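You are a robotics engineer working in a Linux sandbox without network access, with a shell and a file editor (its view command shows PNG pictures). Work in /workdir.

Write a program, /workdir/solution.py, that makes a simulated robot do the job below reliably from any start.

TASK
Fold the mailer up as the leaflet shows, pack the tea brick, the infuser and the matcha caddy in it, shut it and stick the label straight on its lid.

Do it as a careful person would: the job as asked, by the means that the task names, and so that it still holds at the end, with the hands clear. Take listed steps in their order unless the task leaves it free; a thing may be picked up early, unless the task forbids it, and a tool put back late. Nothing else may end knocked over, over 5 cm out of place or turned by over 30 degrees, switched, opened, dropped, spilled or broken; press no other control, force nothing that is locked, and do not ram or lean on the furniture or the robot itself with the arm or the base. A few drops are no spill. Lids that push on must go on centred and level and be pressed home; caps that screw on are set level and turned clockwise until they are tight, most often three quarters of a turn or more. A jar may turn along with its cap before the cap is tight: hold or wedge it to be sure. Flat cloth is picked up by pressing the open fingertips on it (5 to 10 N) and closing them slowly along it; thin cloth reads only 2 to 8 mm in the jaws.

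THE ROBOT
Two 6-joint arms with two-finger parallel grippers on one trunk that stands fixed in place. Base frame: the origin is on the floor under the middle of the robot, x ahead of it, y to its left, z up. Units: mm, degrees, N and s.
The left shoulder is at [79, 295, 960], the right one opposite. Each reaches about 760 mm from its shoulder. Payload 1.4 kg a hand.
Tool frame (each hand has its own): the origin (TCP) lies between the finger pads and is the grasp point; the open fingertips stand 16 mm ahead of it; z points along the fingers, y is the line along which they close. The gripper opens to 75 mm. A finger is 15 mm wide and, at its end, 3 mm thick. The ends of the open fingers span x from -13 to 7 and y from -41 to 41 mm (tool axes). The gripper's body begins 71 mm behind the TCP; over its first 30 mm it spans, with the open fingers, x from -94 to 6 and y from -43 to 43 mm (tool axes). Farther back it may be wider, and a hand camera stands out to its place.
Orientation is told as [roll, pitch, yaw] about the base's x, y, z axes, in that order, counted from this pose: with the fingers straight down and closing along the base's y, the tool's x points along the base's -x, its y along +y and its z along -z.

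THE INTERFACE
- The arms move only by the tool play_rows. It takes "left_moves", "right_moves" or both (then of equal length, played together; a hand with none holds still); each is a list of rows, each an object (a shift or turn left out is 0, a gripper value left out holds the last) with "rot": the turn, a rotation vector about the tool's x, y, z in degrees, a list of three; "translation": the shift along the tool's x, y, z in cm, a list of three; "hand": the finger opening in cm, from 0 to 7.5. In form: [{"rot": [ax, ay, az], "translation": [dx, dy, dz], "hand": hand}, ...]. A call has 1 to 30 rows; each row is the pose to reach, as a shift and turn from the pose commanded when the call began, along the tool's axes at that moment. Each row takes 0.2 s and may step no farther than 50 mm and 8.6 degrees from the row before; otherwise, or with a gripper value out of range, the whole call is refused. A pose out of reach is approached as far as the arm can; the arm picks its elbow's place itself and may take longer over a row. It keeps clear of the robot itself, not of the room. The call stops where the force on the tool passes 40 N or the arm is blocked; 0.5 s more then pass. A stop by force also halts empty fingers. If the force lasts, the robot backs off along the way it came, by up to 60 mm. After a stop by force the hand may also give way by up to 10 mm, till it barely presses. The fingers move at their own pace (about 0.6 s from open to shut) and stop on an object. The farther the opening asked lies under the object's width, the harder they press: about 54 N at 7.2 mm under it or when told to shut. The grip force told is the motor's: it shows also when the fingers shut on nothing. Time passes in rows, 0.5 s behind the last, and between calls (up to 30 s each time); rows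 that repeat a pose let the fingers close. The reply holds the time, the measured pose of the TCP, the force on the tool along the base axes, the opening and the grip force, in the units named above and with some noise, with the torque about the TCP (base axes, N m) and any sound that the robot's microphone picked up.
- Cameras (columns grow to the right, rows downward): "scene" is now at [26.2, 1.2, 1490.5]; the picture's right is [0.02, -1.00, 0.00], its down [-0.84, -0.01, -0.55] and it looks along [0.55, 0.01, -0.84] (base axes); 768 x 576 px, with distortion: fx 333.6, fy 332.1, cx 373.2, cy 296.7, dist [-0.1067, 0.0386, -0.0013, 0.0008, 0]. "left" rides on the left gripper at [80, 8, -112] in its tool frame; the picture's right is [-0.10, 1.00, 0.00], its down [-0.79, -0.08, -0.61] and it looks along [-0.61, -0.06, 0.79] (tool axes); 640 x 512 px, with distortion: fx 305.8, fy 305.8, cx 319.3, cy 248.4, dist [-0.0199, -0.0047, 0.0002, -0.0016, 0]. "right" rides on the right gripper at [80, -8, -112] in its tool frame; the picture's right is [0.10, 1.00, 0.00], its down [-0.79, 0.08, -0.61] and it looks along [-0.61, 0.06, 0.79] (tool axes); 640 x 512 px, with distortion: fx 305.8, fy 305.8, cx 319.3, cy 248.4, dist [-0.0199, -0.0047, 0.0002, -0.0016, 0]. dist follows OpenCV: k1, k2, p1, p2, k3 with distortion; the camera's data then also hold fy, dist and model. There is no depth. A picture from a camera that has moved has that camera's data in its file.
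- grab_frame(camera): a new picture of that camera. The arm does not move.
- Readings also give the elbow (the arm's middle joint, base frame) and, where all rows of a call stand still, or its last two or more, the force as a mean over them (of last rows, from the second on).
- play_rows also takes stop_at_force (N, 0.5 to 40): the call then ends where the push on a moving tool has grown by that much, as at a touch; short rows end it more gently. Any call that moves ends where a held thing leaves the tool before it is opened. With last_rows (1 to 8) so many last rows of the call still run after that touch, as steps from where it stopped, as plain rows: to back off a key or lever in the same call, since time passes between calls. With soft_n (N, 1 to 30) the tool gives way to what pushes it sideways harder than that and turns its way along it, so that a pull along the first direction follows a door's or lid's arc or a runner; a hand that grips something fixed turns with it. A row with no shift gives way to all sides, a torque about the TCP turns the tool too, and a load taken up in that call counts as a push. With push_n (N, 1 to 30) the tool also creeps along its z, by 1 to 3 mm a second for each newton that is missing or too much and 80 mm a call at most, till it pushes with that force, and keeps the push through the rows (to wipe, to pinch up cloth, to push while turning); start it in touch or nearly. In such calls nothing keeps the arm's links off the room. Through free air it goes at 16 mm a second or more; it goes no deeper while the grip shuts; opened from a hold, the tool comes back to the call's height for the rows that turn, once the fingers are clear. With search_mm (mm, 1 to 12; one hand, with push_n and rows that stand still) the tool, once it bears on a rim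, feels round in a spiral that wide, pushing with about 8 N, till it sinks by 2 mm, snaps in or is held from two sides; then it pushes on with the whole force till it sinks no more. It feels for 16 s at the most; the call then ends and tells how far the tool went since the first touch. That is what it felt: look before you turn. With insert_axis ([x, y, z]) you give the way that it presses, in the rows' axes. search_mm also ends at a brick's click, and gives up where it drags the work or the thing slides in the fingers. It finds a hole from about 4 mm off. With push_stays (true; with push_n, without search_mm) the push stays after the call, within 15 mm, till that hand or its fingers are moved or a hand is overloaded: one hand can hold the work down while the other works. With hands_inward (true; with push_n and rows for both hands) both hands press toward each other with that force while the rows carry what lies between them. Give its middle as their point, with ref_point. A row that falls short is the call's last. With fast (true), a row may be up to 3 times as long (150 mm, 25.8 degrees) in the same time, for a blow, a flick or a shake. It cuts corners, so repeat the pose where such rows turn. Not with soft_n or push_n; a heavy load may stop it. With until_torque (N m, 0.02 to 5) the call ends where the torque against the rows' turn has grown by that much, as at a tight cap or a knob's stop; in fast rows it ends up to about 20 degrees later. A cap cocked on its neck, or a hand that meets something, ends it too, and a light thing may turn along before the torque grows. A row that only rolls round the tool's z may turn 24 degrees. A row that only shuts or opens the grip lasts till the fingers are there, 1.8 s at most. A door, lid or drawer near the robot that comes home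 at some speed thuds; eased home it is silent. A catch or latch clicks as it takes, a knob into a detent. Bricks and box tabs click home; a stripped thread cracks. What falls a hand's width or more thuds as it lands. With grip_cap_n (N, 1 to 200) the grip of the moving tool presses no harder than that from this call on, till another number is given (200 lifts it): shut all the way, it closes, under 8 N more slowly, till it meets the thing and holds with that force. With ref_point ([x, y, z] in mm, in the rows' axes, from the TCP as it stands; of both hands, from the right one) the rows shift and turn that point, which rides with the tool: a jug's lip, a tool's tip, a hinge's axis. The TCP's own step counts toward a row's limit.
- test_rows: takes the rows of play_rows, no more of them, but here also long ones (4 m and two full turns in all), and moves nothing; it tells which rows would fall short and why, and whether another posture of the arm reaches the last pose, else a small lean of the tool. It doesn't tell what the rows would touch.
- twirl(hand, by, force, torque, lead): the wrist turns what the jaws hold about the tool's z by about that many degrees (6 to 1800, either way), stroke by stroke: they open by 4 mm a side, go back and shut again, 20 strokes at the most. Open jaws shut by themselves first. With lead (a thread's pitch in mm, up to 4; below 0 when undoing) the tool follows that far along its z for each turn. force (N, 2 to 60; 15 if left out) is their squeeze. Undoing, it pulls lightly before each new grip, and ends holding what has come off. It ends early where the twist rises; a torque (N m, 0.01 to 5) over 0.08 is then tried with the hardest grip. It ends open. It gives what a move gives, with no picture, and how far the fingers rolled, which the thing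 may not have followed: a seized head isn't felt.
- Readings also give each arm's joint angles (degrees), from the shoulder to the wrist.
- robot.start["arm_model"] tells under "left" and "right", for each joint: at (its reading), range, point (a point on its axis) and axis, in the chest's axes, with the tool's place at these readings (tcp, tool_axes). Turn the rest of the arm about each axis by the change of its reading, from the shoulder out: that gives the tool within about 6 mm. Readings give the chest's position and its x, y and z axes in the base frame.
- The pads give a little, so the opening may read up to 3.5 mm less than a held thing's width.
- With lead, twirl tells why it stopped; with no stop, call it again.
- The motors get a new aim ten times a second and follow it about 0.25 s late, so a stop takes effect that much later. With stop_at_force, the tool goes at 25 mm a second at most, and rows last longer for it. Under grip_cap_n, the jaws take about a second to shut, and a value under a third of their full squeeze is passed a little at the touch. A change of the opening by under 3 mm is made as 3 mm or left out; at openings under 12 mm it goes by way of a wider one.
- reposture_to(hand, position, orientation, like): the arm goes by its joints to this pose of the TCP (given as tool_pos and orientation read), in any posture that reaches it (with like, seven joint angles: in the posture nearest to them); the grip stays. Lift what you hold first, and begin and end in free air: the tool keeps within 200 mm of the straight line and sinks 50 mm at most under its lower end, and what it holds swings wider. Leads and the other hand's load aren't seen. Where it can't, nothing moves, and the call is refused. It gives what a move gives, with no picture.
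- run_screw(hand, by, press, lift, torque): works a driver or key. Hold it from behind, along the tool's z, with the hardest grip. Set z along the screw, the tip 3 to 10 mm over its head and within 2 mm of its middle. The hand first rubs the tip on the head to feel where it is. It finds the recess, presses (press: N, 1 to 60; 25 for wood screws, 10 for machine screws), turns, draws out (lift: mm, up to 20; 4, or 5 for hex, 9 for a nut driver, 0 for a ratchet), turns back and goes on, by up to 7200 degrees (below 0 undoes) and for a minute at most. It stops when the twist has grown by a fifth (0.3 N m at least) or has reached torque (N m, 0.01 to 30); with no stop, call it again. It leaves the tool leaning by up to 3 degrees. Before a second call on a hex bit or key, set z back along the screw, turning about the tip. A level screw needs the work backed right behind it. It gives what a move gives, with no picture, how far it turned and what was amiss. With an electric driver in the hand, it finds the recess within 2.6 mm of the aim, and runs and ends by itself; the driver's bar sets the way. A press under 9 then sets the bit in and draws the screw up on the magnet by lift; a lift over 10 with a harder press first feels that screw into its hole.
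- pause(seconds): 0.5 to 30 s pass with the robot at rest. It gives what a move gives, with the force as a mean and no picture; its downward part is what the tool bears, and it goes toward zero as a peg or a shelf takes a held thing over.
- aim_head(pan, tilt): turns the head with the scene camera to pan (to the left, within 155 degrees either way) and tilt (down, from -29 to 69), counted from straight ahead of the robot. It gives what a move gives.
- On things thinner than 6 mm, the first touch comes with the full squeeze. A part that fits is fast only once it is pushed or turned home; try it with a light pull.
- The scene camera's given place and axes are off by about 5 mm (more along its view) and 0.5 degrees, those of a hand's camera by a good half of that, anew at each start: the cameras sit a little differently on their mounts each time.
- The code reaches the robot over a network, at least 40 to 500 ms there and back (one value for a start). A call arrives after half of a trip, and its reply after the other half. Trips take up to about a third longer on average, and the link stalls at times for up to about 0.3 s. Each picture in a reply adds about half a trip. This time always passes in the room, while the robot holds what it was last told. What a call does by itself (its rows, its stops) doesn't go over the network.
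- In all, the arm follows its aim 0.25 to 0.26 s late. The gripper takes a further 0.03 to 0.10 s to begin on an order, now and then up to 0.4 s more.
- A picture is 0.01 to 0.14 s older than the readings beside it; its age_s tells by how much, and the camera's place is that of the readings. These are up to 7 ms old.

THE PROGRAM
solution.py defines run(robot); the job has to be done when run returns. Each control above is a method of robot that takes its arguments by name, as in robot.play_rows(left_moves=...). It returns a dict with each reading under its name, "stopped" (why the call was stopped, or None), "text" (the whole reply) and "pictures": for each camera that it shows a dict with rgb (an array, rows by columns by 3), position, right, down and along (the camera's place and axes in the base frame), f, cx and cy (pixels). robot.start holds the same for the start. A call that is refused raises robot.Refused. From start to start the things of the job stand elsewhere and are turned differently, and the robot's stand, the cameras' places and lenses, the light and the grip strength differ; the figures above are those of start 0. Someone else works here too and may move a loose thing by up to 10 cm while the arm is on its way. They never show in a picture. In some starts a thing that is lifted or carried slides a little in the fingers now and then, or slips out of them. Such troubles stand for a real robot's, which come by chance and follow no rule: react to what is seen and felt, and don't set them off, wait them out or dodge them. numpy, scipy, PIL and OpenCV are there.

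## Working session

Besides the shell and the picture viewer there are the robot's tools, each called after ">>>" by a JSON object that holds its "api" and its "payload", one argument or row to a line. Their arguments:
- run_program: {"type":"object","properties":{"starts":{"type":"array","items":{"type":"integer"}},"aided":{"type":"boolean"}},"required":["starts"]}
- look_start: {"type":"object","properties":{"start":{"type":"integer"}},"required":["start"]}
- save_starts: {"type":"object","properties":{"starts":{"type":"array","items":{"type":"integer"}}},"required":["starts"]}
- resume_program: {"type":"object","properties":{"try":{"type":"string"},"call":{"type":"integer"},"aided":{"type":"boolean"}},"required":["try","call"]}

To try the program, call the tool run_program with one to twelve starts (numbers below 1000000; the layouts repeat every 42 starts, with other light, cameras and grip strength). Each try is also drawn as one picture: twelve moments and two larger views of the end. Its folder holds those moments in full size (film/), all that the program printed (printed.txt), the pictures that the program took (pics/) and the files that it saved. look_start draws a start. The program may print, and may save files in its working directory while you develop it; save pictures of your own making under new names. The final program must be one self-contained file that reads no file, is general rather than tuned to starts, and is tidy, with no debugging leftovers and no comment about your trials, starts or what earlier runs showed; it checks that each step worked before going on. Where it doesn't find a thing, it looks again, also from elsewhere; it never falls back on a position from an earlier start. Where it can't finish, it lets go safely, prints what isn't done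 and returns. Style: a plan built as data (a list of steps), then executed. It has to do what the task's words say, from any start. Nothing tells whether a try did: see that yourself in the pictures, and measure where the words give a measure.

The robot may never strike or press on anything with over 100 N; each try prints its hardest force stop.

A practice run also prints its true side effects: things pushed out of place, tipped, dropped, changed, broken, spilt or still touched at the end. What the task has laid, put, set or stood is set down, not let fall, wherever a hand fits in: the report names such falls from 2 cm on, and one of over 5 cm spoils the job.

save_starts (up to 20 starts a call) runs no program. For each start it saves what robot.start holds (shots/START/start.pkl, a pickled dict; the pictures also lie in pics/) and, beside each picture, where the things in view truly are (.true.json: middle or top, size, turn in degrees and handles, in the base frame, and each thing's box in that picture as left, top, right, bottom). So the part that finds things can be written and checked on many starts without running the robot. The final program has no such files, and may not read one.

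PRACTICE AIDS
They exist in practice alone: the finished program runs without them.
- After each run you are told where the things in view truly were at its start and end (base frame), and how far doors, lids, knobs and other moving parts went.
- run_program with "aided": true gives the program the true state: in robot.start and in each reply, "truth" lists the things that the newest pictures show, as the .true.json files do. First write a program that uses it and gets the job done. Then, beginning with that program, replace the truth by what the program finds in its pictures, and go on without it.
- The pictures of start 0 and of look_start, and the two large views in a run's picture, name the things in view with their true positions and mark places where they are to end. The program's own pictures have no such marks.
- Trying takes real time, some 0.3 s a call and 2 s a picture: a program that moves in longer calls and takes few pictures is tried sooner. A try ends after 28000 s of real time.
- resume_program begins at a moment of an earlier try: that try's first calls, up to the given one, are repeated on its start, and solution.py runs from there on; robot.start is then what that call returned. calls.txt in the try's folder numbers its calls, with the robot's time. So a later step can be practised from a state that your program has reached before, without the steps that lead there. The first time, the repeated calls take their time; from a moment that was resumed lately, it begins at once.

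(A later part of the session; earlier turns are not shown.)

```bash
cd /workdir && cat src/z_plan.py src/e_job.py && cat dev/e.py dev/mk.sh
```

```text
# ---------------------------------------------------------------- the plan


def folded(least):
    """A check: each of these creases is seen to stand at its angle or beyond."""
    def check(job, *_):
        job.inspect()
        return all(job.folds.get(name, 0) / angle >= 1 for name, angle in least.items())

    return check


# Each step: what it is for, what does it, what tells that it is done, and the details given to both.
PLAN = [
    ("find the things", survey, is_surveyed),
    ("slide the blank within reach", bring_in_reach, is_in_reach),
    *((f"calibrate the {hand} arm", calibrate, is_calibrated, hand) for hand in HANDS),
    ("prise the front wall off the table", prise_front, folded({"front": 15})),
    ("lift the lid off the table", lift_lid, folded({"back": 30})),
    ("fold the front wall up", crease_front, folded({"front": 60})),
    ("fold the back wall up", crease_back, folded({"back": 87})),
    *((f"roll the {hand} wall over its ears", fold_side, is_locked, hand) for hand in HANDS),
    ("lean the lid back", lean_lid_back, folded({"lid": -10})),
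    *((f"pack the {name}", pack, is_packed, name) for name in GOODS),
    *((f"fold the {hand} wing", fold_wing, folded({f"{hand} wing": 83}), hand) for hand in HANDS[::-1]),
    ("fold the tuck flap", fold_tuck, folded({"tuck": 48})),
    ("lead the wings inside the walls", wings_in, folded({"lid": 27, "left wing": 78, "right wing": 78})),
    ("lead the tuck flap behind the front wall", tuck_in, folded({"lid": 62})),
    ("press the lid home", press_lid, folded({"lid": 87})),
    ("stick the label on", stick_label, is_labelled),
]
ATTEMPTS = 5


def carry_out(job, title, action, check, *details):
    """Tries a step till its check passes, backing off after each trouble. Tells whether it worked."""
    def guarded(function):
        try:
            return function(job, *details)
        except troubles as trouble:
            print(f"Trouble trying to {title}: {trouble}")
        for _ in range(ATTEMPTS):
            with contextlib.suppress(*troubles):
                return job.withdraw()

    troubles = Trouble, job.rig.robot.Refused, ValueError
    for job.attempt in range(ATTEMPTS):
        guarded(action)
        if guarded(check):
            return True
    return False


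def run(robot):
    job = Job(Rig(robot))
    left_over = list(itertools.dropwhile(lambda step: carry_out(job, *step), PLAN))
    if left_over:
        print("Not done:", "; ".join(title for title, *_ in left_over))
    else:
        print("The mailer is packed, shut and labelled.")


# ---------------------------------------------------------------- what the robot knows, and its basic moves

MIRRORS = {"left": np.eye(4), "right": np.diag([1.0, -1.0, 1.0, 1.0])}


def lean(back, out, spin):
    """Axes of the left hand: it leans toward the lid and to the left; spin turns its camera from the front to the left."""
    return turn((-out, back, 0)) @ turn(-Z * spin) @ FINGERS_DOWN


def to(point, axes, finger=0, **more):
    """A waypoint in the mailer's frame; the tip of a finger that far along the closing line goes to the point."""
    return At(frame(point, axes) @ frame((-2, -finger, 0)), **more)


WATCH = to((-10, 200, 125), lean(-8, 35, 70), grip=75)
HEAD_AIMS = [(0, 58), (20, 53), (-20, 53), (0, 66)]


class Job:
    """Paths are written for the left hand in the mailer's frame; the right hand takes their mirror image."""

    def __init__(self, rig):
        self.rig = rig
        self.hands = rig.hands
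        self.box = on_table(400, 0, 0)
        self.folds = {}
        self.expected = {}
        self.locked = set()
        self.places = {}
        self.room = {}
        self.taken = {}
        self.attempt = 0

    def placed(self, hand, at, base=None):
        base = (self.box if base is None else base) @ MIRRORS[hand]
        at = copy.copy(at)
        if at.pose is not None:
            at.pose = base @ at.pose @ MIRRORS[hand]
        if at.push is not None:
            at.push = base[:3, :3] @ at.push
        return at

    def move(self, hand, path, other=None, base=None, **options):
        paths = {hand: path, OTHER[hand]: other} if other else {hand: path}
        self.rig.move({name: [self.placed(name, at, base) for at in some] for name, some in paths.items()}, **options)

    def local(self, hand, pose):
        return MIRRORS[hand] @ inverse(self.box) @ pose @ MIRRORS[hand]

    def shifted(self, hand, shift, **more):
        return At(frame(shift) @ self.local(hand, self.hands[hand].goal), **more)

    def braced(self, hand, path, **options):
        """The other hand, which holds the mailer down, takes up the level part of the push."""
        down = self.hands[OTHER[hand]].push * Z
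        bracing = [At() if at.push is None else At(push=down + np.clip(at.push * (-0.7, 0.7, 0), -4, 4)) for at in path]
        self.move(hand, path, bracing, **options)

    def steer(self, hand, path):
        """Pushes along a path, learning from each lag what force the card takes."""
        arm, extra, last = self.hands[hand], np.zeros(3), path[0].push
        for at in path:
            extra, last = Rotation.align_vectors([at.push], [last])[0].apply(extra), at.push
            for _ in range(3):
                self.braced(hand, [At(at.pose, at.grip, at.push + extra)], speed=50)
                lag, levers = gap(arm.goal, arm.pose)[:3], arm_levers(hand, arm.angles)
                more = 0.7 * np.linalg.solve(1000 * levers / JOINT_STIFFNESS @ levers.T + np.eye(3), lag)
                extra += more @ (self.box @ MIRRORS[hand])[:3, :3] / max(1, np.linalg.norm(more) / 2.5)
                if np.linalg.norm(lag) < 6:
                    break

    def bear(self, hand, way, travel):
        """Pushes harder and harder till the fingers have gone that far, then lets the crease settle."""
        arm, way = self.hands[hand], self.placed(hand, At(push=way)).push
        start = arm.pose
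        for _ in range(12):
            self.rig.move({hand: [At(push=arm.push + 2 * way)]})
            if gap(arm.pose, start)[:3] @ way > travel or np.linalg.norm(arm.force) > 31:
                break
        self.rig.move({hand: [At(push=arm.push - 4 * way), At(rows=22)]})

    def hold(self, hand, point, axes, force):
        self.move(hand, [to((point[0] - 45, max(point[1], 170), 110), axes, grip=0, speed=220),
                         to((point[0] - 12, point[1] + 15, 70), axes), to((*point, 12), axes),
                         to((*point, CARD), axes, speed=25), At(push=-force * Z)])

    def let_go(self, hand):
        self.move(hand, [At(push=0, rows=4), self.shifted(hand, (-12, 15, 70)), self.shifted(hand, (-45, 100, 110))])

    def stand_back(self):
        self.rig.move({hand: [At(frame((270, s * 480, 940), FINGERS_DOWN), 75)] for hand, s in SIDE.items()}, speed=220)

    def between_things(self, y, left, right):
        """The y nearest to the wished one that leaves so much room to the goods and to the feeder."""
        low, high = self.room["right"] + right, self.room["left"] - left
        return np.clip(y, low, high) if low < high else (2 * low + high) / 3

    def sight(self, cameras=HANDS):
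        """Measures where the mailer lies and how its creases stand: as expected, as they were, or in between."""
        pictures = [self.rig.look(camera) for camera in ("scene", *cameras)]
        before = {**dict.fromkeys(self.expected, 0), **self.folds}
        spreads = {"box": (15, 15, 6), **{name: 12 for name in before if name not in self.locked}}
        spreads.update({picture: (1, 1, 1, 0.25, 0.25, 0.25) for picture in pictures})
        fits = []
        for share in (1, 0.5, 0) if self.expected else (0,):
            folds = {name: angle + share * (self.expected.get(name, angle) - angle) for name, angle in before.items()}
            found, _, shares = fit_mailer(pictures, self.box, folds, spreads)
            fits.append((found["support"] * (1 + 0.005 * share), np.mean(shares), found))
        _, fitting, found = max(fits, key=lambda fit: fit[0])
        require(fitting > 0.5, "the mailer does not look as it should")
        self.box, self.folds, self.expected = found["box"], {name: found[name] for name in before}, {}

    def search(self, name, seeker, least):
        """Looks over the table, turning the head elsewhere if need be. Returns a place and the picture that shows it."""
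        self.stand_back()
        for aim in HEAD_AIMS:
            self.rig.turn_head(*aim)
            picture = self.rig.look("scene")
            self.rig.turn_head(*HEAD_AIMS[0])
            place, score = seeker(picture)
            if score > least:
                return place, picture
        raise Trouble(f"the {name} is not in sight")

    def search_mailer(self, least):
        self.box, picture = self.search("mailer", lambda seen: seek_mailer(seen, on_table(400, 0, 0), self.folds), least)
        return picture

    def search_thing(self, name, reach):
        self.places[name], _ = self.search(name, lambda seen: seek_thing(seen, name, frame(SEARCH_MIDDLES[name]), reach), 0.3)

    def inspect(self):
        """Looks at the mailer from both sides; if it is not where it was, looks for it."""
        watch = [WATCH, At()]
        for again in (True, False):
            self.move("left", watch, watch, on_table(410, np.clip(self.box[1, 3], -120, 160), 0), speed=220)
            with contextlib.suppress(Trouble if again else ()):
                return self.sight()
            self.search_mailer(0.3)

    def find(self, hand, name):
        """Looks at a thing from close by; if it is not there, looks over the whole table first."""
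        for _ in range(3):
            place = self.places[name][:3, 3]
            out = place * (1, 1, 0) - (60, 300 * SIDE[hand], 0)
            too_far = max(np.linalg.norm(out) - 540, 0)
            view = frame(place - too_far * unit(out) + 100 * Z, turn(Z * atan(out[1], out[0])) @ lean(-25, 0, 0))
            self.rig.move({hand: [At(view, 75), At()]}, speed=220)
            self.places[name], score = seek_thing(self.rig.look(hand), name, frame(place), 50)
            if score > 0.5 and np.linalg.norm(self.places[name][:3, 3] - place) < 25:
                return self.places[name]
            self.search_thing(name, 330)
        raise Trouble(f"the {name} cannot be made out from close by")

    def withdraw(self):
        """After trouble: stops pushing, puts back what is still held, and draws both hands up and away."""
        self.rig.move({hand: [At(push=0)] for hand in HANDS})
        for hand, arm in self.hands.items():
            origin = self.taken.pop(hand, None)
            if origin is not None and (arm.grip == 0 or arm.opening > arm.grip + 1):
                self.rig.move({hand: [At(frame(90 * Z) @ arm.goal), At(frame(90 * Z) @ origin), At(origin, speed=60)]})
            self.rig.move({hand: [At(grip=arm.opening + 14)]}, grip_cap_n=200)
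        for hand, arm in self.hands.items():
            self.rig.move({hand: [At(frame((-10, 30 * SIDE[hand], max(TABLE + 130 - arm.goal[2, 3], 40))) @ arm.goal)]}, speed=80)
        self.stand_back()
def resync(j):
    for h,H in j.hands.items(): H.start_from_reading(); H.grip=H.opening; j.rig.swing(h,H.goal)
def go(j):
    global PEEK
    if j.rig.reply['t']>600:
        j.rig.head=HEAD_AIMS[0]; j.box=on_table(400,25,0); peek(j,'as it was'); j.box=j.rig.robot.box(); peek(j,'',('scene',)); resync(j)
        j.move('left',[j.shifted('left',(-25,15,50))]); j.move('right',[j.shifted('right',(15,5,20)),j.shifted('right',(25,120,90))])
        j.folds=FOLDS; j.locked=LOCKED; j.inspect(); j.inspect()
        PEEK=[('tuck_in',('scene','right'))]; steps(j,18,20)
    else:
        PEEK=[('pick_up',('left',))]; steps(j,11,14)
FOLDS= {'lid': 47, 'tuck': 58, 'left wing': 95, 'right wing': 95, 'right back ear': 90, 'right front ear': 90, 'left back ear': 90, 'left front ear': 90, 'back': 89, 'front': 89, 'left top': 90, 'left inner': 90, 'left outer': 89, 'right top': 90, 'right inner': 90, 'right outer': 91}
LOCKED= {'back', 'right front ear', 'right inner', 'right back ear', 'left top', 'right top', 'front', 'left inner', 'left back ear', 'left front ear'}
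# usage: mk.sh [run/call ...]
cd /workdir; (cat src/*.py; echo "STATES=["; for a in "$@"; do echo "'$(base64 -w0 runs/${a%/*}/state_${a#*/}.pkl)',"; done; echo "]"; cat dev/dbg.py dev/e.py) > solution.py; python3 -m py_compile solution.py
```

```bash
cd /workdir && cat dev/sub.py && cat dev/dbg.py && cat src/c_rig.py
```

```text
def sub(f,*pairs):
    import glob
    f=glob.glob(f'/workdir/src/{f}*')[0] if '/' not in f else '/workdir/'+f; s=open(f).read()
    for a,b in zip(pairs[::2],pairs[1::2]):
        assert s.count(a)==1,(s.count(a),a); s=s.replace(a,b)
    open(f,'w').write(s)
def func(f,text):
    """replaces the function or method that text defines"""
    import glob,re
    f=glob.glob(f'/workdir/src/{f}*')[0]; s=open(f).read(); text=text.strip('\n'); ind,name=re.match(r'( *)def (\w+)',text).groups()
    m=re.search(rf'^{ind}def {name}\(.*\n(?:(?:{ind} .*)?\n)*',s,re.M); old=m.group(0); tail=len(old)-len(old.rstrip('\n'))
    open(f,'w').write(s[:m.start()]+text+'\n'*tail+s[m.end():])

import time,pickle,os,sys,traceback,base64
np.set_printoptions(precision=1,suppress=True,linewidth=170)
NAMES={'front':'front wall','back':'back wall','lid':'lid','tuck':'tuck flap',**{f'{s} {a}':f'{s} {b}' for s in HANDS for a,b in (('front ear','front ear'),('back ear','back ear'),('outer','outer wall'),('top','wall top'),('inner','inner wall'),('wing','lid wing'))}}
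def N(v,d=0): return '('+','.join(f'{x:.{d}f}'.replace('-0','0') if round(x,d)==0 else f'{x:.{d}f}' for x in np.ravel(v))+')'
def xyw(b): return N([b[0,3],b[1,3],atan(b[1,0],b[0,0])])
def ab(k): return 'tilt' if k=='base' else ''.join(w[0] for w in k.split())
class Spy:
    def __init__(s,robot,n=0):
        s._r=robot; s.start=robot.start if 'left_tool_pos' in robot.start else robot.pause(seconds=0.5); n+='left_tool_pos' not in robot.start; s.Refused=robot.Refused; s.n=n; s.T={t['name']:t for t in robot.start.get('truth',[])}; s.t0=time.time(); s.all=dict(s.T); s.fresh={}
    def __getattr__(s,name):
        def f(**k):
            try: r=getattr(s._r,name)(**k)
            except s.Refused as e: print('   REFUSED',name,str(e)[:200]); raise
            s.n+=1
            if name=='grab_frame':
                s.T={t['name']:t for t in r.get('truth',[])}; s.all.update(s.T); s.fresh.update(s.T); s.derive()
            else:
                s.fresh={}
                extra=[l[:150] for l in r['text'].split('\n') if not l.startswith(('t:','left_','right_','chest','head','left joints','right joints','stops so far'))]
                if extra: print('   NOTE',s.n,extra)
            return r
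        return f
    def box(s):
        m=s.all['mailer']; return on_table(*m['centre'][:2],m['yaw']+90)
    def derive(s):
        if 'mailer' not in s.all: return
        T=s.fresh; I=inverse(s.box())
        def put(n,v):
            if 'axis' not in T.get('mailer '+n,{}): T['mailer '+n]=s.all['mailer '+n]=dict(now=v)
        for h,sg in SIDE.items():
            for w,k in (('back',1),('front',-1)):
                t=T.get(f'mailer {h} {w} ear')
                if t: a=I[:3,:3]@t['axis']*sg; put(w+' wall',(atan(k*a[2],a[0])+60)%360-60)
            t=T.get(f'mailer {h} lid wing')
            if t:
                a=I[:3,:3]@t['axis']*sg; p=carry(I,t['pivot'])-53*a; put('back wall',atan(p[2]-1.4,p[0]-55.5)); put('lid',(atan(a[2],a[0])+60)%360-60-T['mailer back wall']['now'])
    def folds(s): return {k:s.fresh['mailer '+n]['now'] for k,n in NAMES.items() if 'mailer '+n in s.fresh}
LOOKS=[]; PEEK=[]; LAST={}
_take=Rig.take
def take(g,r):
    g.reply=r; return _take(g,r)
Rig.take=take
_look=Rig.look
def look(g,c):
    p=_look(g,c); H=g.hands.get(c)
    LOOKS.append(dict(n=g.robot.n,cam=c,pose=p.pose,tint=g.tints[c],hand=H and dict(H.__dict__),box=JOB.box,folds=dict(JOB.folds),expected=dict(JOB.expected),locked=set(JOB.locked),T=dict(g.robot.fresh),all=dict(g.robot.all),by=where()))
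    return p
Rig.look=look
def where():
    st=[x for x in traceback.extract_stack() if x.filename.endswith('solution.py')]; names=[x.name for x in st]
    return '>'.join(n for n in names[max([i for i,n in enumerate(names) if n in('step','go')],default=0)+1:] if n not in ('where','look','move','spy_move','peek','sight','spy_sight','<listcomp>'))
_fit=fit_mailer
def fit_mailer(*a,**k):
    r=_fit(*a,**k); LAST.setdefault('fits',[]).append(r); return r
_sight=Job.sight
def spy_sight(j,*a,**k):
    LAST['fits']=[]
    try: return _sight(j,*a,**k)
    finally:
        f,u,sh=max(LAST['fits'],key=lambda r:(r[0]['box'] is j.box,r[0]['support'])); R=j.rig.robot; T=R.folds()
        print(f'  {R.n} sight',N(np.array(sh)*100),xyw(f['box']),'d'+N(gap(f['box'],R.box())[[0,1,5]]) if 'mailer' in R.fresh else '',
              ' '.join(f"{ab(k)}={f[k]:.0f}"+(f"/{T[k]:.0f}" if k in T and abs(T[k]-f[k])>1.5 else '' if k in T else '?') for k in j.folds if k not in j.locked and k in f),
              ' '.join(f'!{ab(k)}={v:.0f}' for k,v in T.items() if abs(v-j.folds.get(k,0))>4 and (k not in j.folds or (k in j.locked and abs(v-j.folds[k])>12))))
Job.sight=spy_sight
def keep(j): 
    g=j.rig; pickle.dump(dict(n=g.robot.n,t=g.reply['t'],hands={h:H.__dict__ for h,H in g.hands.items()},all=g.robot.all,rig=dict(tints=g.tints,head_error=g.head_error),job={k:v for k,v in j.__dict__.items() if k not in('rig','hands')}),open(f'state_{g.robot.n}.pkl','wb'))
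def peek(j,tag='',cams=('scene','left','right')):
    I=inverse(j.box); g=j.rig
    for c in cams: g.look(c)
    R=g.robot
    print('    ',R.n,tag,' '.join(f"{h[0]}{N((I@H.pose)[:3,3])}d{N(I[:3,:3]@gap(H.pose,H.goal)[:3])}F{N(I[:3,:3]@H.force)}g{H.opening}" for h,H in g.hands.items() if h in SHOW),
       ' '.join(f'{ab(k)}={v:.0f}' for k,v in R.folds().items() if (abs(v-j.folds[k])>12 if k in j.locked or (k.endswith('outer') and k.replace('outer','inner') in j.locked) else abs(v)>3)),'box'+N(gap(R.box(),j.box)[[0,1,5]]) if 'mailer' in R.fresh else ''); keep(j)
_move=Rig.move
def spy_move(g,paths,*a,**k):
    _move(g,paths,*a,**k); w=where()
    for key,cams in PEEK:
        if key in w and 'inspect' not in w and 'stand_back' not in w: peek(JOB,w.split('>')[-1],[c for c in cams if c!='hand']+(list(paths)[:1] if 'hand' in cams else [])); break
Rig.move=spy_move
def step(j,title,action,check,*args):
    def step(j,*args):
        keep(j); print(f"[{j.rig.robot.n}] t={j.rig.reply['t']:.0f}",action.__name__,*args[:2]); pickle.dump(LOOKS,open('looks.pkl','wb'))
        try: action(j,*args)
        except Trouble as e:
            print('TROUBLE',j.rig.robot.n,[(x.name,x.line[:60]) for x in traceback.extract_tb(e.__traceback__) if x.name not in ('step','require','move','play','spy_move','spy_play','_play','spy_sight')][-2:]); peek(j,'after'); raise
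    if RETRY: require(carry_out(j,title,step,check,*args),'given up')
    else: step(j,*args); require(check(j,*args),'check')
_seek=seek_thing
def seek_thing(p,name,*a):
    q,s=_seek(p,name,*a); R=JOB.rig.robot; t=R.fresh.get(name); o=''
    if t and 'mailer' in R.all:
        W=JOB.box@inverse(R.box()); o='d'+N(np.r_[(q[:3,3]-carry(W,t['centre']))[:2],((atan(q[1,0],q[0,0])-t['yaw']+(name!='label')*90)%180-90)*bool(THINGS[name][2])])+' at'+N(np.r_[carry(inverse(R.box()),t['centre']),(t.get('yaw',0)-R.all['mailer']['yaw']+45)%90-45,t.get('tilt',0)])
    if 'survey' not in where(): print(f'  {R.n} seek',name,f'{s:.2f}',o)
    return q,s
RETRY=True; SHOW=set(HANDS)
def steps(j,a,b=None):
    for s in PLAN[a:b]: step(j,*s)
def run(robot):
    global JOB
    sys.stdout=open('log.txt','w',1); robot=Spy(robot); g=Rig(robot); g.reply=robot.start; JOB=j=Job(g)
    if STATES and g.reply['t']>1:
        S=min((pickle.loads(base64.b64decode(x)) for x in STATES),key=lambda S:abs(S.get('t',g.reply['t'])-g.reply['t'])+sum(np.abs(gap(S['hands'][h]['reading'],g.hands[h].reading)).sum() for h in HANDS)); robot.n+=S['n']; robot.all={**S['all'],**robot.T}
        for h in HANDS: g.hands[h].__dict__.update(S['hands'][h])
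        g.__dict__.update(S['rig']); j.__dict__.update(S['job']); g.take(g.reply)
    try: go(j); keep(j); print(f"[{robot.n}] t={g.reply['t']:.0f} END")
    except Trouble as e: print('STOP',robot.n,e)
    except BaseException: print('\n'.join(l[:160] for l in traceback.format_exc(limit=-3).split('\n') if l.strip(' ~^')))
    pickle.dump(LOOKS,open('looks.pkl','wb'))
def hands(j,tag=''):
    I=inverse(j.box); print('    ',j.rig.robot.n,tag,' '.join(f"{h[0]}{N((I@H.pose)[:3,3])}d{N(I[:3,:3]@gap(H.pose,H.goal)[:3])}P{N(I[:3,:3]@H.push)}F{N(I[:3,:3]@H.force)}g{H.opening}" for h,H in j.hands.items() if h in SHOW))
SPLIT={}
_play=Rig.play
TR=open('trace.txt','w',1)
_play0=_play
def _play(g,rows,options):
    C={h:[s[2] for s in g.hands[h].follow(some)] for h,some in rows.items()}; before={h:g.hands[h].reading for h in rows}
    try: return _play0(g,rows,options)
    except Trouble as e:
        m=re.search(r'row (\d+)',str(e))
        if m:
            for h in rows: c=C[h][int(m[1])-1]; print('   STOPPED',h,N(gap(c,before[h])),N(arm_angles(h,c)-arm_angles(h,before[h])),file=TR)
        raise
    finally:
        I=inverse(JOB.box); print(g.robot.n,where().replace('>spy_play>_play',''),' '.join(f"{h[0]}{N((I@H.pose)[:3,3])}d{N(I[:3,:3]@gap(H.pose,H.goal)[:3])}"+(f"P{N(I[:3,:3]@H.push)}e{np.abs(arm_angles(h,H.command)-H.angles).max():.0f}" if H.push.any() else '')+f"F{N(I[:3,:3]@H.force)}g{H.opening:.0f}" for h,H in g.hands.items() if h in rows or H.push.any()),file=TR)
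def spy_play(g,rows,options):
    w=where(); n=[v for k,v in SPLIT.items() if k in w and 'stand_back' not in w and 'inspect' not in w]
    if not n: return _play(g,rows,options)
    r=_play(g,{h:s[:n[0]] for h,s in rows.items()},options); (peek(JOB,'',SPLIT['cams']) if 'cams' in SPLIT else hands(JOB)); return r
Rig.play=spy_play


# ---------------------------------------------------------------- moving the hands


class Trouble(Exception):
    """A step did not work."""


def require(condition, complaint):
    if not condition:
        raise Trouble(complaint)


JOINT_STIFFNESS = vec(80, 80, 80, 10, 10, 10)
JOINT_LAG = vec(0.25, 0.85, 0.55, 0.45, 0.45, 0.35)
FINGER_ENDS = np.array([(5, 39.7, 0), (5, -39.7, 0)])
JOINT_PLAY = vec(0.11, 0.02, 0, 0, 0, 0.05)
# An arm's errors: joint offsets, sag of joints 2 to 5, pose of the arm's foot, pose of the camera.
ERROR_MEAN = np.r_[0, 0.2, 0.6, 0.5, 0, 0, 0.05, 0.03, 0.33, 0.85, 5, 0, -2.5, 0.15, -1.25, 0, 0, 0, 0, -0.25, 0, 0]
ERROR_SPREAD = np.r_[0.7, 0.8, 0.8, 3, 2, 2, 0.015, 0.03, 0.1, 0.15, 14, 10, 3, 0.25, 0.35, 0.05, [2.5] * 3, [0.3] * 3]


class Hand:
    """One arm: what was commanded, what is read, and where its fingertips truly are."""

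    def __init__(self, name, reply):
        self.name = name
        self.error = ERROR_MEAN.copy()
        self.misfits = []
        self.mount = None
        self.take(reply)
        self.grip = min(self.opening, 75)
        self.start_from_reading()

    def take(self, reply):
        axes = Rotation.from_euler("xyz", reply[self.name + "_orientation"], degrees=True).as_matrix() @ FINGERS_DOWN
        self.reading = frame(vec(*reply[self.name + "_tool_pos"]) + TIP * axes[:, 2], axes)
        self.angles = arm_angles(self.name, self.reading)
        self.opening = reply[self.name + "_opening"]
        self.force = vec(*reply[self.name + "_ft_force"])

    def start_from_reading(self):
        self.command, self.aim = self.reading, self.angles
        self.way, self.push = np.zeros(6), np.zeros(3)

    @staticmethod
    def joint_error(q, error):
        pitch = q[1] + q[2] + q[3] - 90
        wrist = cos(pitch) * (1.1 + 0.53 * cos(q[4]))
        elbow = wrist + 5.43 * sin(q[1] + q[2] - ELBOW_CRANK)
        weights = vec(elbow + 8.4 * sin(q[1]), elbow, wrist, -0.53 * sin(q[4]) * sin(pitch))
        return error[:6] + np.r_[0, error[6:10] * weights, 0]

    def foot_error(self, error):
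        foot = frame(vec(60, 300 * SIDE[self.name], 920))
        return foot @ nudge(error[10:16]) @ inverse(foot)

    def true_pose(self, q, error=None):
        error = self.error if error is None else error
        return self.foot_error(error) @ arm_chain(self.name, q + self.joint_error(q, error))[0]

    def angles_for(self, pose):
        wanted = arm_angles(self.name, inverse(self.foot_error(self.error)) @ pose)
        q = wanted
        for _ in range(2):
            q = wanted - self.joint_error(q, self.error)
        return q

    def room(self, *waypoints):
        """How many degrees the joints stay within their limits."""
        q = np.array([self.angles_for(at.pose) for at in waypoints])
        return min((q - JOINT_LOW).min(), (JOINT_HIGH - q).min())

    @property
    def settled(self):
        return self.angles - JOINT_PLAY * self.way

    @property
    def pose(self):
        return self.true_pose(self.settled)

    @property
    def goal(self):
        return self.true_pose(self.aim)

    def camera_at(self, q):
        return self.true_pose(q) @ self.mount @ nudge(self.error[16:])

    def follow(self, rows):
        """For each row: the joint angles, the way each joint last turned, the pose to command, grip and push."""
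        aim, way, command = self.aim, self.way, self.command
        for at in rows:
            q = self.angles_for(at.pose)
            if (q < JOINT_LOW - 3).any() or (q > JOINT_HIGH + 3).any():
                raise Trouble(f"the {self.name} hand cannot reach {at.pose[:3, 3].round()}")
            aim, way = q, np.clip(way + (q - aim) / 0.15, -1, 1)
            levers = arm_levers(self.name, q)
            strain = np.degrees(levers.T @ at.push / JOINT_STIFFNESS)
            strain /= max(1, np.abs(strain).max() / 13.5, np.linalg.norm(levers @ np.radians(strain)) / 0.135)
            led = arm_chain(self.name, np.clip(q + JOINT_LAG * way + strain, JOINT_LOW, JOINT_HIGH - 1))[0]
            size = (np.linalg.norm(gap(led, command).reshape(2, 3), axis=1) / (47, 8.5)).max()
            command = led if size <= 1 else between(command, led, 1 / size)
            yield aim, way, command, at.grip, at.push

    def calibrate(self, sightings, picture, tips):
        """Fits the arm's errors to sightings (joint angles, camera pose, its covariance)."""
        floor = np.diag(np.repeat([0.4, 0.08], 3)**2)
        weights = [np.linalg.cholesky(np.linalg.inv(2 * scatter + floor)).T for _, _, scatter in sightings]

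        def misfit(x):
            error = ERROR_MEAN + x * ERROR_SPREAD
            mount = self.mount @ nudge(error[16:])
            poses = [weight @ gap(inverse(camera) @ self.true_pose(q, error) @ mount, np.eye(4))
                     for weight, (q, camera, _) in zip(weights, sightings)]
            ends = picture.placed(mount).project(FINGER_ENDS)
            return np.r_[np.ravel(poses), np.ravel(ends[ends[:, 0].argsort()] - tips) / 0.6, x]

        first = least_squares(misfit, np.zeros(len(ERROR_MEAN)))
        result = least_squares(misfit, first.x, loss="soft_l1", f_scale=2)
        self.error = ERROR_MEAN + result.x * ERROR_SPREAD
        self.misfits = np.linalg.norm(result.fun[:6 * len(sightings)].reshape(-1, 6), axis=1)


def between(start, end, share):
    step = gap(end, start) * share
    return frame(start[:3, 3] + step[:3], turn(step[3:]) @ start[:3, :3])


class At:
    """A waypoint: fingertip pose, finger opening and the force to exert. What is left out stays as it was."""

    def __init__(self, pose=None, grip=None, push=None, speed=None, rows=1):
        self.pose, self.grip, self.speed, self.rows = pose, grip, speed, rows
        self.push = None if push is None else np.zeros(3) + push

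    def after(self, last):
        fields = zip((self.pose, self.grip, self.push), (last.pose, last.grip, last.push))
        return At(*(old if new is None else new for new, old in fields), self.speed, self.rows)

    def rows_from(self, last, speed):
        shift, twist = np.linalg.norm(gap(self.pose, last.pose).reshape(2, 3), axis=1)
        change = np.linalg.norm(self.push - last.push)
        return int(np.ceil(max(shift / (0.2 * (self.speed or speed)), twist / 7, change / 4, self.rows)))

    def toward(self, end, share):
        return At(between(self.pose, end.pose, share), end.grip, self.push + share * (end.push - self.push))


class Rig:
    """Moves the fingertips along true poses, leading each joint by what its friction holds back."""

    def __init__(self, robot):
        self.robot = robot
        self.hands = {name: Hand(name, robot.start) for name in HANDS}
        self.head = None
        self.heard = ""
        self.tints = {}
        self.head_error = np.eye(4)

    def take(self, reply):
        self.heard += reply["text"]
        for hand in self.hands.values():
            hand.take(reply)
        return reply

    def move(self, paths, speed=150, **options):
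        """Paths list waypoints for each hand; the hands go through them in step."""
        rows = {name: [] for name in paths}
        now = {name: At(self.hands[name].goal, self.hands[name].grip, self.hands[name].push) for name in paths}
        for index in range(max(map(len, paths.values()))):
            then = {name: (path[index] if index < len(path) else At()).after(now[name]) for name, path in paths.items()}
            count = max(then[name].rows_from(now[name], speed) for name in paths)
            for name in paths:
                rows[name] += [now[name].toward(then[name], (k + 1) / count) for k in range(count)]
            now = then
        done, shortfalls = 0, 0
        while done < len(rows[name]):
            played, short = self.play({name: some[done:done + 30] for name, some in rows.items()}, options)
            done, shortfalls = done + played, shortfalls + short
            if shortfalls > 2:
                raise Trouble("a pose is out of reach")

    def play(self, rows, options):
        """Returns how many rows were played, and whether the last of them fell short."""
        states = {name: list(self.hands[name].follow(some)) for name, some in rows.items()}
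        moves = {}
        for name, some in states.items():
            origin = inverse(self.hands[name].command @ frame(-TIP * Z))
            steps = [(origin @ command @ frame(-TIP * Z), grip) for _, _, command, grip, _ in some]
            moves[name + "_moves"] = [{"translation": (step[:3, 3] / 10).tolist(), "rot": rotvec(step[:3, :3]).tolist(),
                                       "hand": float(min(grip, 75)) / 10} for step, grip in steps]
        reply = self.take(self.robot.play_rows(**moves, **options))
        short = {name: int(row) for name, row in re.findall(r"(left|right) hand out of reach.*?rows? (\d+)", reply["text"])}
        played = min(short.values(), default=len(some))
        for name, some in states.items():
            hand = self.hands[name]
            hand.aim, hand.way, hand.command, hand.grip, hand.push = some[played - 1]
        for name, hand in self.hands.items():
            if reply["stopped"] or name in short:
                hand.start_from_reading()
                with contextlib.suppress(self.robot.Refused):
                    self.swing(name, hand.goal)
        if reply["stopped"]:
            raise Trouble(reply["stopped"])
        return played, bool(short)

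    def swing(self, name, pose):
        """Goes through free air by the joints. That also tells the commanded pose anew."""
        hand = self.hands[name]
        q = hand.angles_for(pose)
        way = np.clip(hand.way + (q - hand.aim) / 0.15, -1, 1)
        command = arm_chain(name, q + JOINT_LAG * way)[0]
        euler = Rotation.from_matrix(command[:3, :3] @ FINGERS_DOWN).as_euler("xyz", degrees=True)
        self.take(self.robot.reposture_to(hand=name, position=carry(command, -TIP * Z).tolist(), orientation=euler.tolist(),
                                          like=np.insert(q, 2, 0).tolist()))
        hand.aim, hand.way, hand.command, hand.push = q, way, command, np.zeros(3)

    def turn_head(self, pan, tilt):
        if self.head != (pan, tilt):
            self.take(self.robot.aim_head(pan=pan, tilt=tilt))
            self.head = pan, tilt

    def look(self, camera):
        picture = Picture(self.robot.grab_frame(camera=camera)["pictures"][camera])
        if camera in HANDS:
            hand = self.hands[camera]
            if hand.mount is None:
                hand.mount = inverse(hand.reading) @ picture.pose
            picture.pose = hand.camera_at(hand.settled)
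        else:
            picture.pose = picture.pose @ self.head_error
        if camera not in self.tints:
            self.tints[camera] = table_tint(picture)
        picture.rgb /= self.tints[camera]
        return picture
```

```bash
cd /workdir && cat dev/tk; ls runs | tail -18; grep -n "" runs/110_start31/log.txt | cut -c1-200 | head -60
```

```text
#!/bin/sh
# tk run n : tuck_in peeks
sed -n '/\] t=.* tuck_in/,$p' /workdir/runs/$1/log.txt | head -$2 | sed -e 's/g[0-9.]* r(\([-0-9]*\),[^ ]*/ r\1/' -e 's/ lw=9[0-9] rw=9[0-9]//' -e 's/^ *//' -e 's/tuck_in l/l/;s/braced l/b/' | cut -c1-110
107_start28
107_start29
107_start30
107_start31
109_start22
109_start25
109_start26
109_start27
109_start29
109_start31
109_start45
109_start63
109_start64
109_start65
109_start68
109_start73
110_start31
111_start65
1:     3 as it was l(-34,-30,85)d(96,-485,-115)F(-1,-1,3)g40.3 r(57,-11,20)d(186,492,-181)F(5,0,13)g60.6 f=90 b=90 l=64 t=107 lt=80 rfe=90 rbe=90 ro=90 rt=80 ri=99 rw=95 box(-4,1,-1)
2:     4  l(-30,-32,85)d(104,-484,-115)F(-1,-1,3)g40.3 r(61,-11,20)d(178,495,-181)F(5,0,13)g60.6 f=90 b=90 l=64 t=107 lt=80 rfe=90 rbe=90 ro=90 rt=80 ri=99 rw=95 box(0,0,0)
3:  12 sight (89,92,77) (398,24,-2) d(2,-3,-1) l=45/43 t=58/62 lw=93 rw=96/95 lo=89 ro=91 
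4:  16 sight (90,93,78) (398,24,-2) d(2,-3,-1) l=45/43 t=57? lw=93/95 rw=97/95 lo=89 ro=90 
5:[16] t=619 tuck_in
6:     19 tuck_in l(-4,201,123)d(0,2,-4)F(-2,1,0)g75.0 r(65,-10,20)d(0,-3,-3)F(7,0,14)g60.6 l=43 t=62 lw=95 rw=95 box(-2,3,1)
7:     22 tuck_in l(-32,-32,145)d(-2,-1,-2)F(-1,-1,2)g40.1 r(65,-10,20)d(0,-3,-3)F(5,2,14)g60.6 l=43 t=62 lw=95 rw=95 box(-2,3,1)
8:     25 tuck_in l(-30,-30,98)d(-7,1,-8)F(-4,-2,5)g40.3 r(58,-10,20)d(0,-3,-3)F(5,1,13)g60.6 l=60 t=109 lw=95 rw=95 box(-5,4,0)
9:     28 tuck_in l(-26,-28,88)d(1,3,-2)F(-3,1,4)g40.3 r(58,-10,20)d(0,-3,-3)F(6,1,14)g60.6 l=59 t=117 lw=95 rw=95 box(-5,4,0)
10:     31 tuck_in l(-27,-29,75)d(7,3,6)F(-3,0,6)g40.3 r(58,-10,20)d(0,-3,-3)F(5,1,14)g60.6 l=68 t=120 lw=95 rw=95 box(-5,4,0)
11:     34 tuck_in l(-29,-30,74)d(4,1,5)F(1,-1,3)g40.7 r(58,-10,20)d(0,-3,-3)F(5,0,14)g60.6 l=69 t=119 lw=95 rw=95 box(-5,4,0)
12:     37 tuck_in l(-31,-30,72)d(3,1,3)F(0,0,4)g52.4 r(58,-10,20)d(0,-3,-3)F(5,0,13)g60.6 l=67 t=110 lw=95 rw=95 box(-5,4,0)
13:     40 tuck_in l(-55,-19,106)d(3,-2,2)F(4,-3,0)g52.6 r(58,-10,20)d(0,-3,-3)F(4,-1,13)g60.6 l=54 t=76 lw=95 rw=95 box(-6,7,-1)
14:     43 tuck_in l(-55,-19,106)d(3,-2,2)F(3,-2,-1)g52.6 r(88,-129,113)d(1,0,-1)F(-2,1,-2)g61.6 l=54 t=75 lw=95 rw=95 box(-6,7,-1)
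15:  47 sight (83,95,78) (401,28,-3) d(2,-4,0) l=46/43 t=100/68 lw=92/95 rw=98/95 lo=88 ro=91/90 
16:[47] t=643 tuck_in
17:     50 tuck_in l(-11,193,124)d(0,0,-2)F(-4,-1,0)g74.7 r(62,-11,20)d(-2,-4,-3)F(4,0,15)g60.6 l=43 t=68 lw=95 rw=95 box(-2,4,0)
18:     53 tuck_in l(-28,-32,123)d(-6,0,-4)F(-6,3,1)g39.7 r(62,-11,20)d(-2,-4,-3)F(5,0,14)g60.6 l=43 t=93 lw=95 rw=95 box(-2,4,0)
19:     56 tuck_in l(-25,-29,100)d(-2,2,-5)F(-4,-1,4)g39.9 r(55,-11,20)d(-2,-4,-3)F(5,-1,14)g60.6 l=50 t=119 lw=95 rw=95 box(-8,4,0)
20:     59 tuck_in l(-22,-28,92)d(6,3,2)F(-2,-1,4)g39.9 r(55,-11,20)d(-2,-4,-3)F(5,0,14)g60.6 l=53 t=126 lw=95 rw=95 box(-8,4,0)
21:     62 tuck_in l(-22,-29,77)d(12,2,8)F(-1,2,5)g40.3 r(55,-11,20)d(-2,-4,-3)F(4,0,16)g60.6 l=63 t=130 lw=95 rw=95 box(-8,4,0)
22:     65 tuck_in l(-24,-31,76)d(9,0,7)F(0,0,4)g40.3 r(55,-11,20)d(-2,-4,-3)F(5,0,14)g60.6 l=64 t=130 lw=95 rw=95 box(-8,4,0)
23:     68 tuck_in l(-28,-31,73)d(6,0,4)F(0,1,4)g51.9 r(55,-11,20)d(-2,-4,-3)F(5,1,14)g60.6 l=62 t=119 lw=95 rw=94 box(-8,4,0)
24:     71 tuck_in l(-56,-16,104)d(3,0,0)F(3,-2,1)g51.7 r(55,-11,20)d(-2,-4,-3)F(5,0,15)g60.6 l=47 t=102 lw=95 rw=94 box(-27,16,3)
25:     74 tuck_in l(-56,-16,104)d(3,0,0)F(4,-2,0)g51.7 r(84,-129,110)d(-3,0,-3)F(-2,0,-2)g61.6 l=47 t=101 lw=95 rw=94 box(-27,16,3)
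26:  78 sight (90,94,76) (385,44,-2) d(2,-3,0) l=39/37 t=100? lw=92/95 rw=100/94 lo=89 ro=90 
27:[78] t=668 tuck_in
28:     81 tuck_in l(7,183,125)d(-1,0,-1)F(-4,-1,0)g74.7 r(61,-10,20)d(-3,-2,-3)F(6,1,14)g60.4 l=37 lw=95 rw=94 box(-2,3,0)
29:     84 tuck_in l(-21,-32,135)d(-6,-1,-2)F(-3,1,1)g39.7 r(61,-10,20)d(-3,-2,-3)F(5,1,14)g60.6 l=37 t=93 lw=95 rw=94 box(-2,3,0)
30:     87 tuck_in l(-27,-30,102)d(-3,1,-4)F(-2,-1,3)g39.7 r(52,-10,20)d(-3,-2,-3)F(5,0,14)g60.6 l=48 t=121 lw=95 rw=94 box(-11,3,-1)
31:     90 tuck_in l(-23,-29,92)d(5,2,2)F(-1,0,6)g39.9 r(52,-10,20)d(-3,-2,-3)F(6,0,14)g60.6 l=52 t=128 lw=95 rw=94 box(-11,3,-1)
32:     93 tuck_in l(-21,-29,77)d(13,2,9)F(0,-2,3)g40.1 r(52,-10,20)d(-3,-2,-3)F(5,1,13)g60.4 l=62 t=134 lw=95 rw=94 box(-11,3,-1)
33:     96 tuck_in l(-24,-31,76)d(10,0,8)F(1,0,5)g40.3 r(52,-10,20)d(-3,-2,-3)F(5,0,13)g60.6 l=62 t=133 lw=95 rw=94 box(-11,3,-1)
34:     99 tuck_in l(-26,-31,75)d(8,0,6)F(1,0,2)g54.5 r(52,-10,20)d(-3,-2,-3)F(6,1,13)g60.6 l=57 t=120 lw=95 rw=94 box(-11,3,-1)
35:     102 tuck_in l(-54,-13,109)d(5,3,5)F(2,-1,2)g53.4 r(52,-10,20)d(-3,-2,-3)F(5,0,13)g60.6 l=36 t=96 lw=95 rw=94 box(-44,21,3)
36:     105 tuck_in l(-57,-13,106)d(1,3,2)F(0,0,0)g53.4 r(85,-128,113)d(-2,2,0)F(1,1,-2)g61.6 l=38 t=94 lw=95 rw=94 box(-44,21,3)
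37:  109 sight (92,91,89) (372,77,-11) d(3,-4,0) l=35/34 t=99/78 lw=90/95 rw=92/94 lo=89 ro=90? 
38:[109] t=694 tuck_in
39:     112 tuck_in l(-4,169,124)d(-1,2,-2)F(-4,-2,0)g75.0 r(62,-11,20)d(-3,-3,-3)F(3,1,14)g60.6 l=34 lw=95 rw=94 box(-3,4,0)
40:     115 tuck_in l(-15,-32,139)d(-4,0,-4)F(-4,0,2)g40.1 r(62,-11,20)d(-3,-3,-3)F(4,1,14)g60.6 l=36 t=95 lw=95 rw=94 box(-1,4,1)
41:     118 tuck_in l(-25,-31,101)d(-1,1,-4)F(-2,0,4)g40.1 r(58,-11,20)d(-3,-3,-3)F(3,1,14)g60.6 l=52 t=115 lw=95 rw=94 box(-4,4,0)
42:     121 tuck_in l(-21,-30,94)d(6,1,4)F(1,0,3)g40.3 r(58,-11,20)d(-2,-3,-3)F(5,0,15)g60.6 l=54 t=122 lw=95 rw=94 box(-4,4,0)
43:     124 tuck_in l(-21,-32,79)d(12,0,10)F(-1,2,4)g40.3 r(58,-11,20)d(-2,-3,-3)F(3,0,16)g60.6 l=63 t=127 lw=95 rw=94 box(-4,4,0)
44:     127 tuck_in l(-23,-29,105)d(1,2,0)F(-4,0,4)g40.1 r(55,-11,20)d(-3,-3,-3)F(4,2,15)g60.6 l=48 t=120 lw=95 rw=94 box(-7,5,0)
45:     130 tuck_in l(-22,-30,93)d(6,2,3)F(-1,2,5)g40.3 r(55,-11,20)d(-2,-3,-3)F(3,1,15)g60.6 l=52 t=126 lw=95 rw=94 box(-7,5,0)
46:     133 tuck_in l(-21,-30,80)d(12,1,11)F(0,0,5)g40.3 r(55,-11,20)d(-2,-3,-3)F(4,1,15)g60.6 l=61 t=130 lw=95 rw=94 box(-7,5,0)
47:     136 tuck_in l(-23,-29,102)d(1,2,-3)F(-3,1,4)g40.3 r(52,-11,20)d(-3,-3,-3)F(3,1,14)g60.6 l=46 t=124 lw=95 rw=94 box(-9,5,0)
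48:     139 tuck_in l(-21,-29,94)d(7,2,4)F(-1,1,4)g40.3 r(52,-11,20)d(-2,-3,-3)F(3,1,14)g60.6 l=49 t=130 lw=95 rw=94 box(-9,5,0)
49:     142 tuck_in l(-20,-30,80)d(14,1,11)F(-2,1,4)g40.3 r(52,-11,20)d(-2,-3,-3)F(4,1,14)g60.6 l=59 t=134 lw=95 rw=94 box(-9,5,0)
50:     145 tuck_in l(-44,-30,177)d(-2,2,-1)F(0,2,-4)g40.1 r(52,-11,20)d(-3,-3,-3)F(5,-1,14)g60.6 l=34 t=79 lw=95 rw=94 box(-9,5,0)
51:     148 tuck_in l(-44,-30,178)d(-1,2,-1)F(1,0,-2)g40.1 r(85,-129,113)d(-1,0,0)F(4,2,-2)g61.6 l=34 t=79 lw=95 rw=94 box(-10,5,0)
52:  152 sight (92,96,89) (374,79,-11) d(2,-2,0) l=36 t=99/79 lw=90/95 rw=91/94 lo=90 ro=91 
53:[152] t=730 tuck_in
54:     155 tuck_in l(-14,196,124)d(-2,0,-3)F(-4,-3,0)g75.0 r(63,-10,20)d(-2,-3,-4)F(4,0,15)g60.6 l=34 lw=95 rw=94 box(-2,2,0)
55:     158 tuck_in l(-18,-31,137)d(-7,1,-6)F(-6,1,0)g40.1 r(63,-10,19)d(-2,-3,-4)F(4,0,14)g60.6 l=36 t=94 lw=95 rw=94 box(0,2,0)
56:     161 tuck_in l(-24,-29,102)d(0,2,-4)F(-2,-1,2)g40.1 r(55,-10,19)d(-2,-3,-4)F(5,0,14)g60.6 l=48 t=120 lw=95 rw=94 box(-7,5,-1)
57:     164 tuck_in l(-20,-29,94)d(8,2,4)F(-1,0,5)g40.3 r(55,-10,19)d(-2,-3,-4)F(4,0,14)g60.6 l=51 t=127 lw=95 rw=94 box(-7,5,-1)
58:     167 tuck_in l(-20,-30,79)d(13,2,10)F(0,1,4)g40.3 r(55,-10,19)d(-2,-3,-4)F(3,0,15)g60.6 l=61 t=131 lw=95 rw=94 box(-7,5,-1)
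59:     170 tuck_in l(-23,-29,101)d(1,3,-4)F(-3,-1,4)g40.1 r(52,-10,19)d(-2,-3,-4)F(5,0,14)g60.6 l=46 t=125 lw=95 rw=94 box(-9,6,-1)
60:     173 tuck_in l(-20,-29,93)d(8,3,3)F(0,1,6)g40.3 r(52,-10,19)d(-2,-3,-4)F(5,0,14)g60.6 l=50 t=131 lw=95 rw=94 box(-9,6,-1)
```

```bash
cd /workdir && for s in 31 22 45; do echo == $s; sed -n '/\] t=.* tuck_in/,/press_lid/p' runs/109_start$s/log.txt | cut -c1-190; done
```

```text
== 31
[316] t=647 tuck_in
     319 tuck_in l(13,198,126)d(0,0,-1)F(3,0,1)g75.0 r(63,-10,19)d(-2,-2,-4)F(6,0,14)g60.6 l=43 t=59 lw=94 rw=94 box(-3,1,0)
     322 tuck_in l(-34,-32,143)d(-2,0,-2)F(0,-2,2)g40.1 r(63,-10,19)d(-2,-2,-4)F(6,0,13)g60.6 l=44 t=59 lw=94 rw=94 box(-3,1,0)
     325 tuck_in l(-29,-30,97)d(-6,1,-8)F(-5,-1,5)g40.3 r(61,-10,19)d(-2,-2,-4)F(6,0,14)g60.6 l=61 t=104 lw=94 rw=94 box(-2,2,-1)
     328 tuck_in l(-30,-29,83)d(-3,2,-7)F(-2,-1,4)g40.3 r(61,-10,19)d(-2,-2,-4)F(4,0,14)g60.6 l=69 t=106 lw=94 rw=94 box(-2,2,-1)
     331 tuck_in l(-33,-29,69)d(1,2,1)F(-3,1,6)g40.1 r(61,-10,19)d(-2,-3,-4)F(6,1,14)g60.6 l=76 t=104 lw=94 rw=94 box(-2,2,-1)
     334 tuck_in l(-35,-31,69)d(-1,1,0)F(-1,1,4)g39.9 r(61,-10,19)d(-2,-3,-4)F(6,1,14)g60.6 l=76 t=104 lw=94 rw=94 box(-2,2,-1)
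     337 tuck_in l(-30,-30,73)d(4,2,4)F(-1,2,6)g52.6 r(61,-10,19)d(-2,-3,-4)F(6,0,14)g60.6 l=76 t=104 lw=94 rw=94 box(-2,2,-1)
     340 tuck_in l(-57,-11,104)d(1,5,0)F(3,-5,-1)g52.8 r(61,-10,19)d(-2,-2,-4)F(4,-1,13)g60.6 l=75 t=99 lw=94 rw=94 box(-2,2,-1)
     343 tuck_in l(-58,-11,103)d(1,6,0)F(2,-3,-1)g52.8 r(86,-131,110)d(-1,-2,-3)F(-5,0,-2)g61.6 l=75 t=99 lw=94 rw=94 box(-2,2,-1)
  347 sight (98,86,98) (393,27,0) d(2,-1,0) l=77/75 t=100 lw=93 rw=95 lo=90 ro=90 
[347] t=672 press_lid
== 22
[306] t=661 tuck_in
     309 tuck_in l(4,193,125)d(0,0,-1)F(4,0,0)g74.8 r(64,-10,20)d(-1,-3,-3)F(3,-1,13)g60.8 l=43 t=60 lw=96 rw=96 box(7,-9,0)
     312 tuck_in l(-33,-31,143)d(-2,0,-3)F(-1,-1,3)g39.9 r(64,-10,20)d(-1,-3,-3)F(1,0,15)g60.8 l=43 t=60 lw=96 rw=96 box(7,-9,0)
     315 tuck_in l(-31,-28,96)d(-8,3,-10)F(-5,0,5)g40.0 r(61,-10,20)d(-1,-3,-3)F(4,-1,14)g60.8 l=60 t=104 lw=96 rw=96 box(6,-8,-1)
     318 tuck_in l(-32,-27,83)d(-4,4,-7)F(-3,-1,3)g40.2 r(61,-10,20)d(-1,-3,-3)F(3,0,13)g60.8 l=68 t=107 lw=96 rw=96 box(6,-8,-1)
     321 tuck_in l(-33,-27,68)d(1,4,-1)F(-3,2,6)g40.0 r(61,-10,20)d(-1,-3,-3)F(3,-1,13)g60.8 l=76 t=106 lw=96 rw=96 box(6,-8,-1)
     324 tuck_in l(-34,-29,69)d(-1,3,0)F(-1,2,4)g39.9 r(61,-10,20)d(-1,-3,-3)F(2,0,13)g60.8 l=76 t=106 lw=96 rw=96 box(6,-8,-1)
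     327 tuck_in l(-30,-29,72)d(3,3,3)F(-2,3,6)g52.6 r(61,-10,20)d(-1,-3,-3)F(2,-1,13)g60.8 l=76 t=106 lw=96 rw=96 box(6,-8,-1)
     330 tuck_in l(-57,-15,104)d(2,2,0)F(2,-3,-2)g52.9 r(61,-10,20)d(-1,-3,-3)F(3,-1,15)g60.8 l=74 t=100 lw=96 rw=96 box(6,-8,-1)
     333 tuck_in l(-57,-15,104)d(2,2,0)F(1,-2,0)g52.9 r(87,-128,114)d(1,1,1)F(-8,1,0)g61.6 l=74 t=100 lw=96 rw=96 box(6,-8,-1)
  337 sight (98,98,89) (412,39,3) d(-7,10,0) l=77/74 t=100 lw=98/96 rw=93/96 lo=88 ro=91 
[337] t=691 press_lid
== 45
[323] t=710 tuck_in
     326 tuck_in l(12,198,126)d(-1,0,0)F(3,0,0)g74.7 r(64,-11,21)d(-1,-4,-2)F(-1,-2,15)g60.6 l=42 t=60 lw=96 rw=94 box(1,5,1)
     329 tuck_in l(-33,-30,143)d(-2,1,-2)F(-1,1,1)g39.8 r(64,-11,21)d(-1,-3,-2)F(0,-2,14)g60.6 l=43 t=60 lw=96 rw=94 box(1,5,1)
     332 tuck_in l(-30,-28,98)d(-6,3,-7)F(-6,0,4)g40.0 r(61,-11,21)d(-1,-3,-2)F(1,-1,14)g60.8 l=59 t=105 lw=96 rw=94 box(2,6,0)
     335 tuck_in l(-31,-27,84)d(-3,4,-6)F(-4,-1,3)g39.9 r(61,-11,21)d(-1,-3,-2)F(1,-2,14)g60.8 l=68 t=106 lw=96 rw=94 box(2,6,0)
     338 tuck_in l(-33,-27,69)d(1,4,0)F(-5,1,7)g39.8 r(61,-11,21)d(-1,-3,-2)F(1,-3,16)g60.8 l=76 t=105 lw=96 rw=94 box(2,6,0)
     341 tuck_in l(-35,-29,69)d(-2,2,0)F(-1,2,4)g39.8 r(61,-11,21)d(-1,-3,-2)F(0,-1,15)g60.6 l=76 t=104 lw=96 rw=94 box(2,6,0)
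     344 tuck_in l(-32,-29,74)d(2,3,5)F(0,2,2)g52.6 r(61,-11,21)d(-1,-3,-2)F(1,-2,16)g60.6 l=75 t=101 lw=96 rw=94 box(2,5,0)
     347 tuck_in l(-57,-16,105)d(1,0,1)F(3,-4,-1)g52.6 r(61,-11,21)d(-1,-3,-2)F(0,-2,15)g60.6 l=74 t=100 lw=96 rw=94 box(2,5,0)
     350 tuck_in l(-57,-16,105)d(1,0,1)F(3,-4,-2)g52.6 r(86,-130,112)d(0,0,-1)F(-4,0,-2)g61.6 l=74 t=100 lw=96 rw=94 box(2,5,0)
  354 sight (100,95,94) (398,-4,2) d(-2,-5,0) l=76/74 t=100 lw=89/96 rw=97/94 lo=89 ro=90 
[354] t=743 press_lid
```

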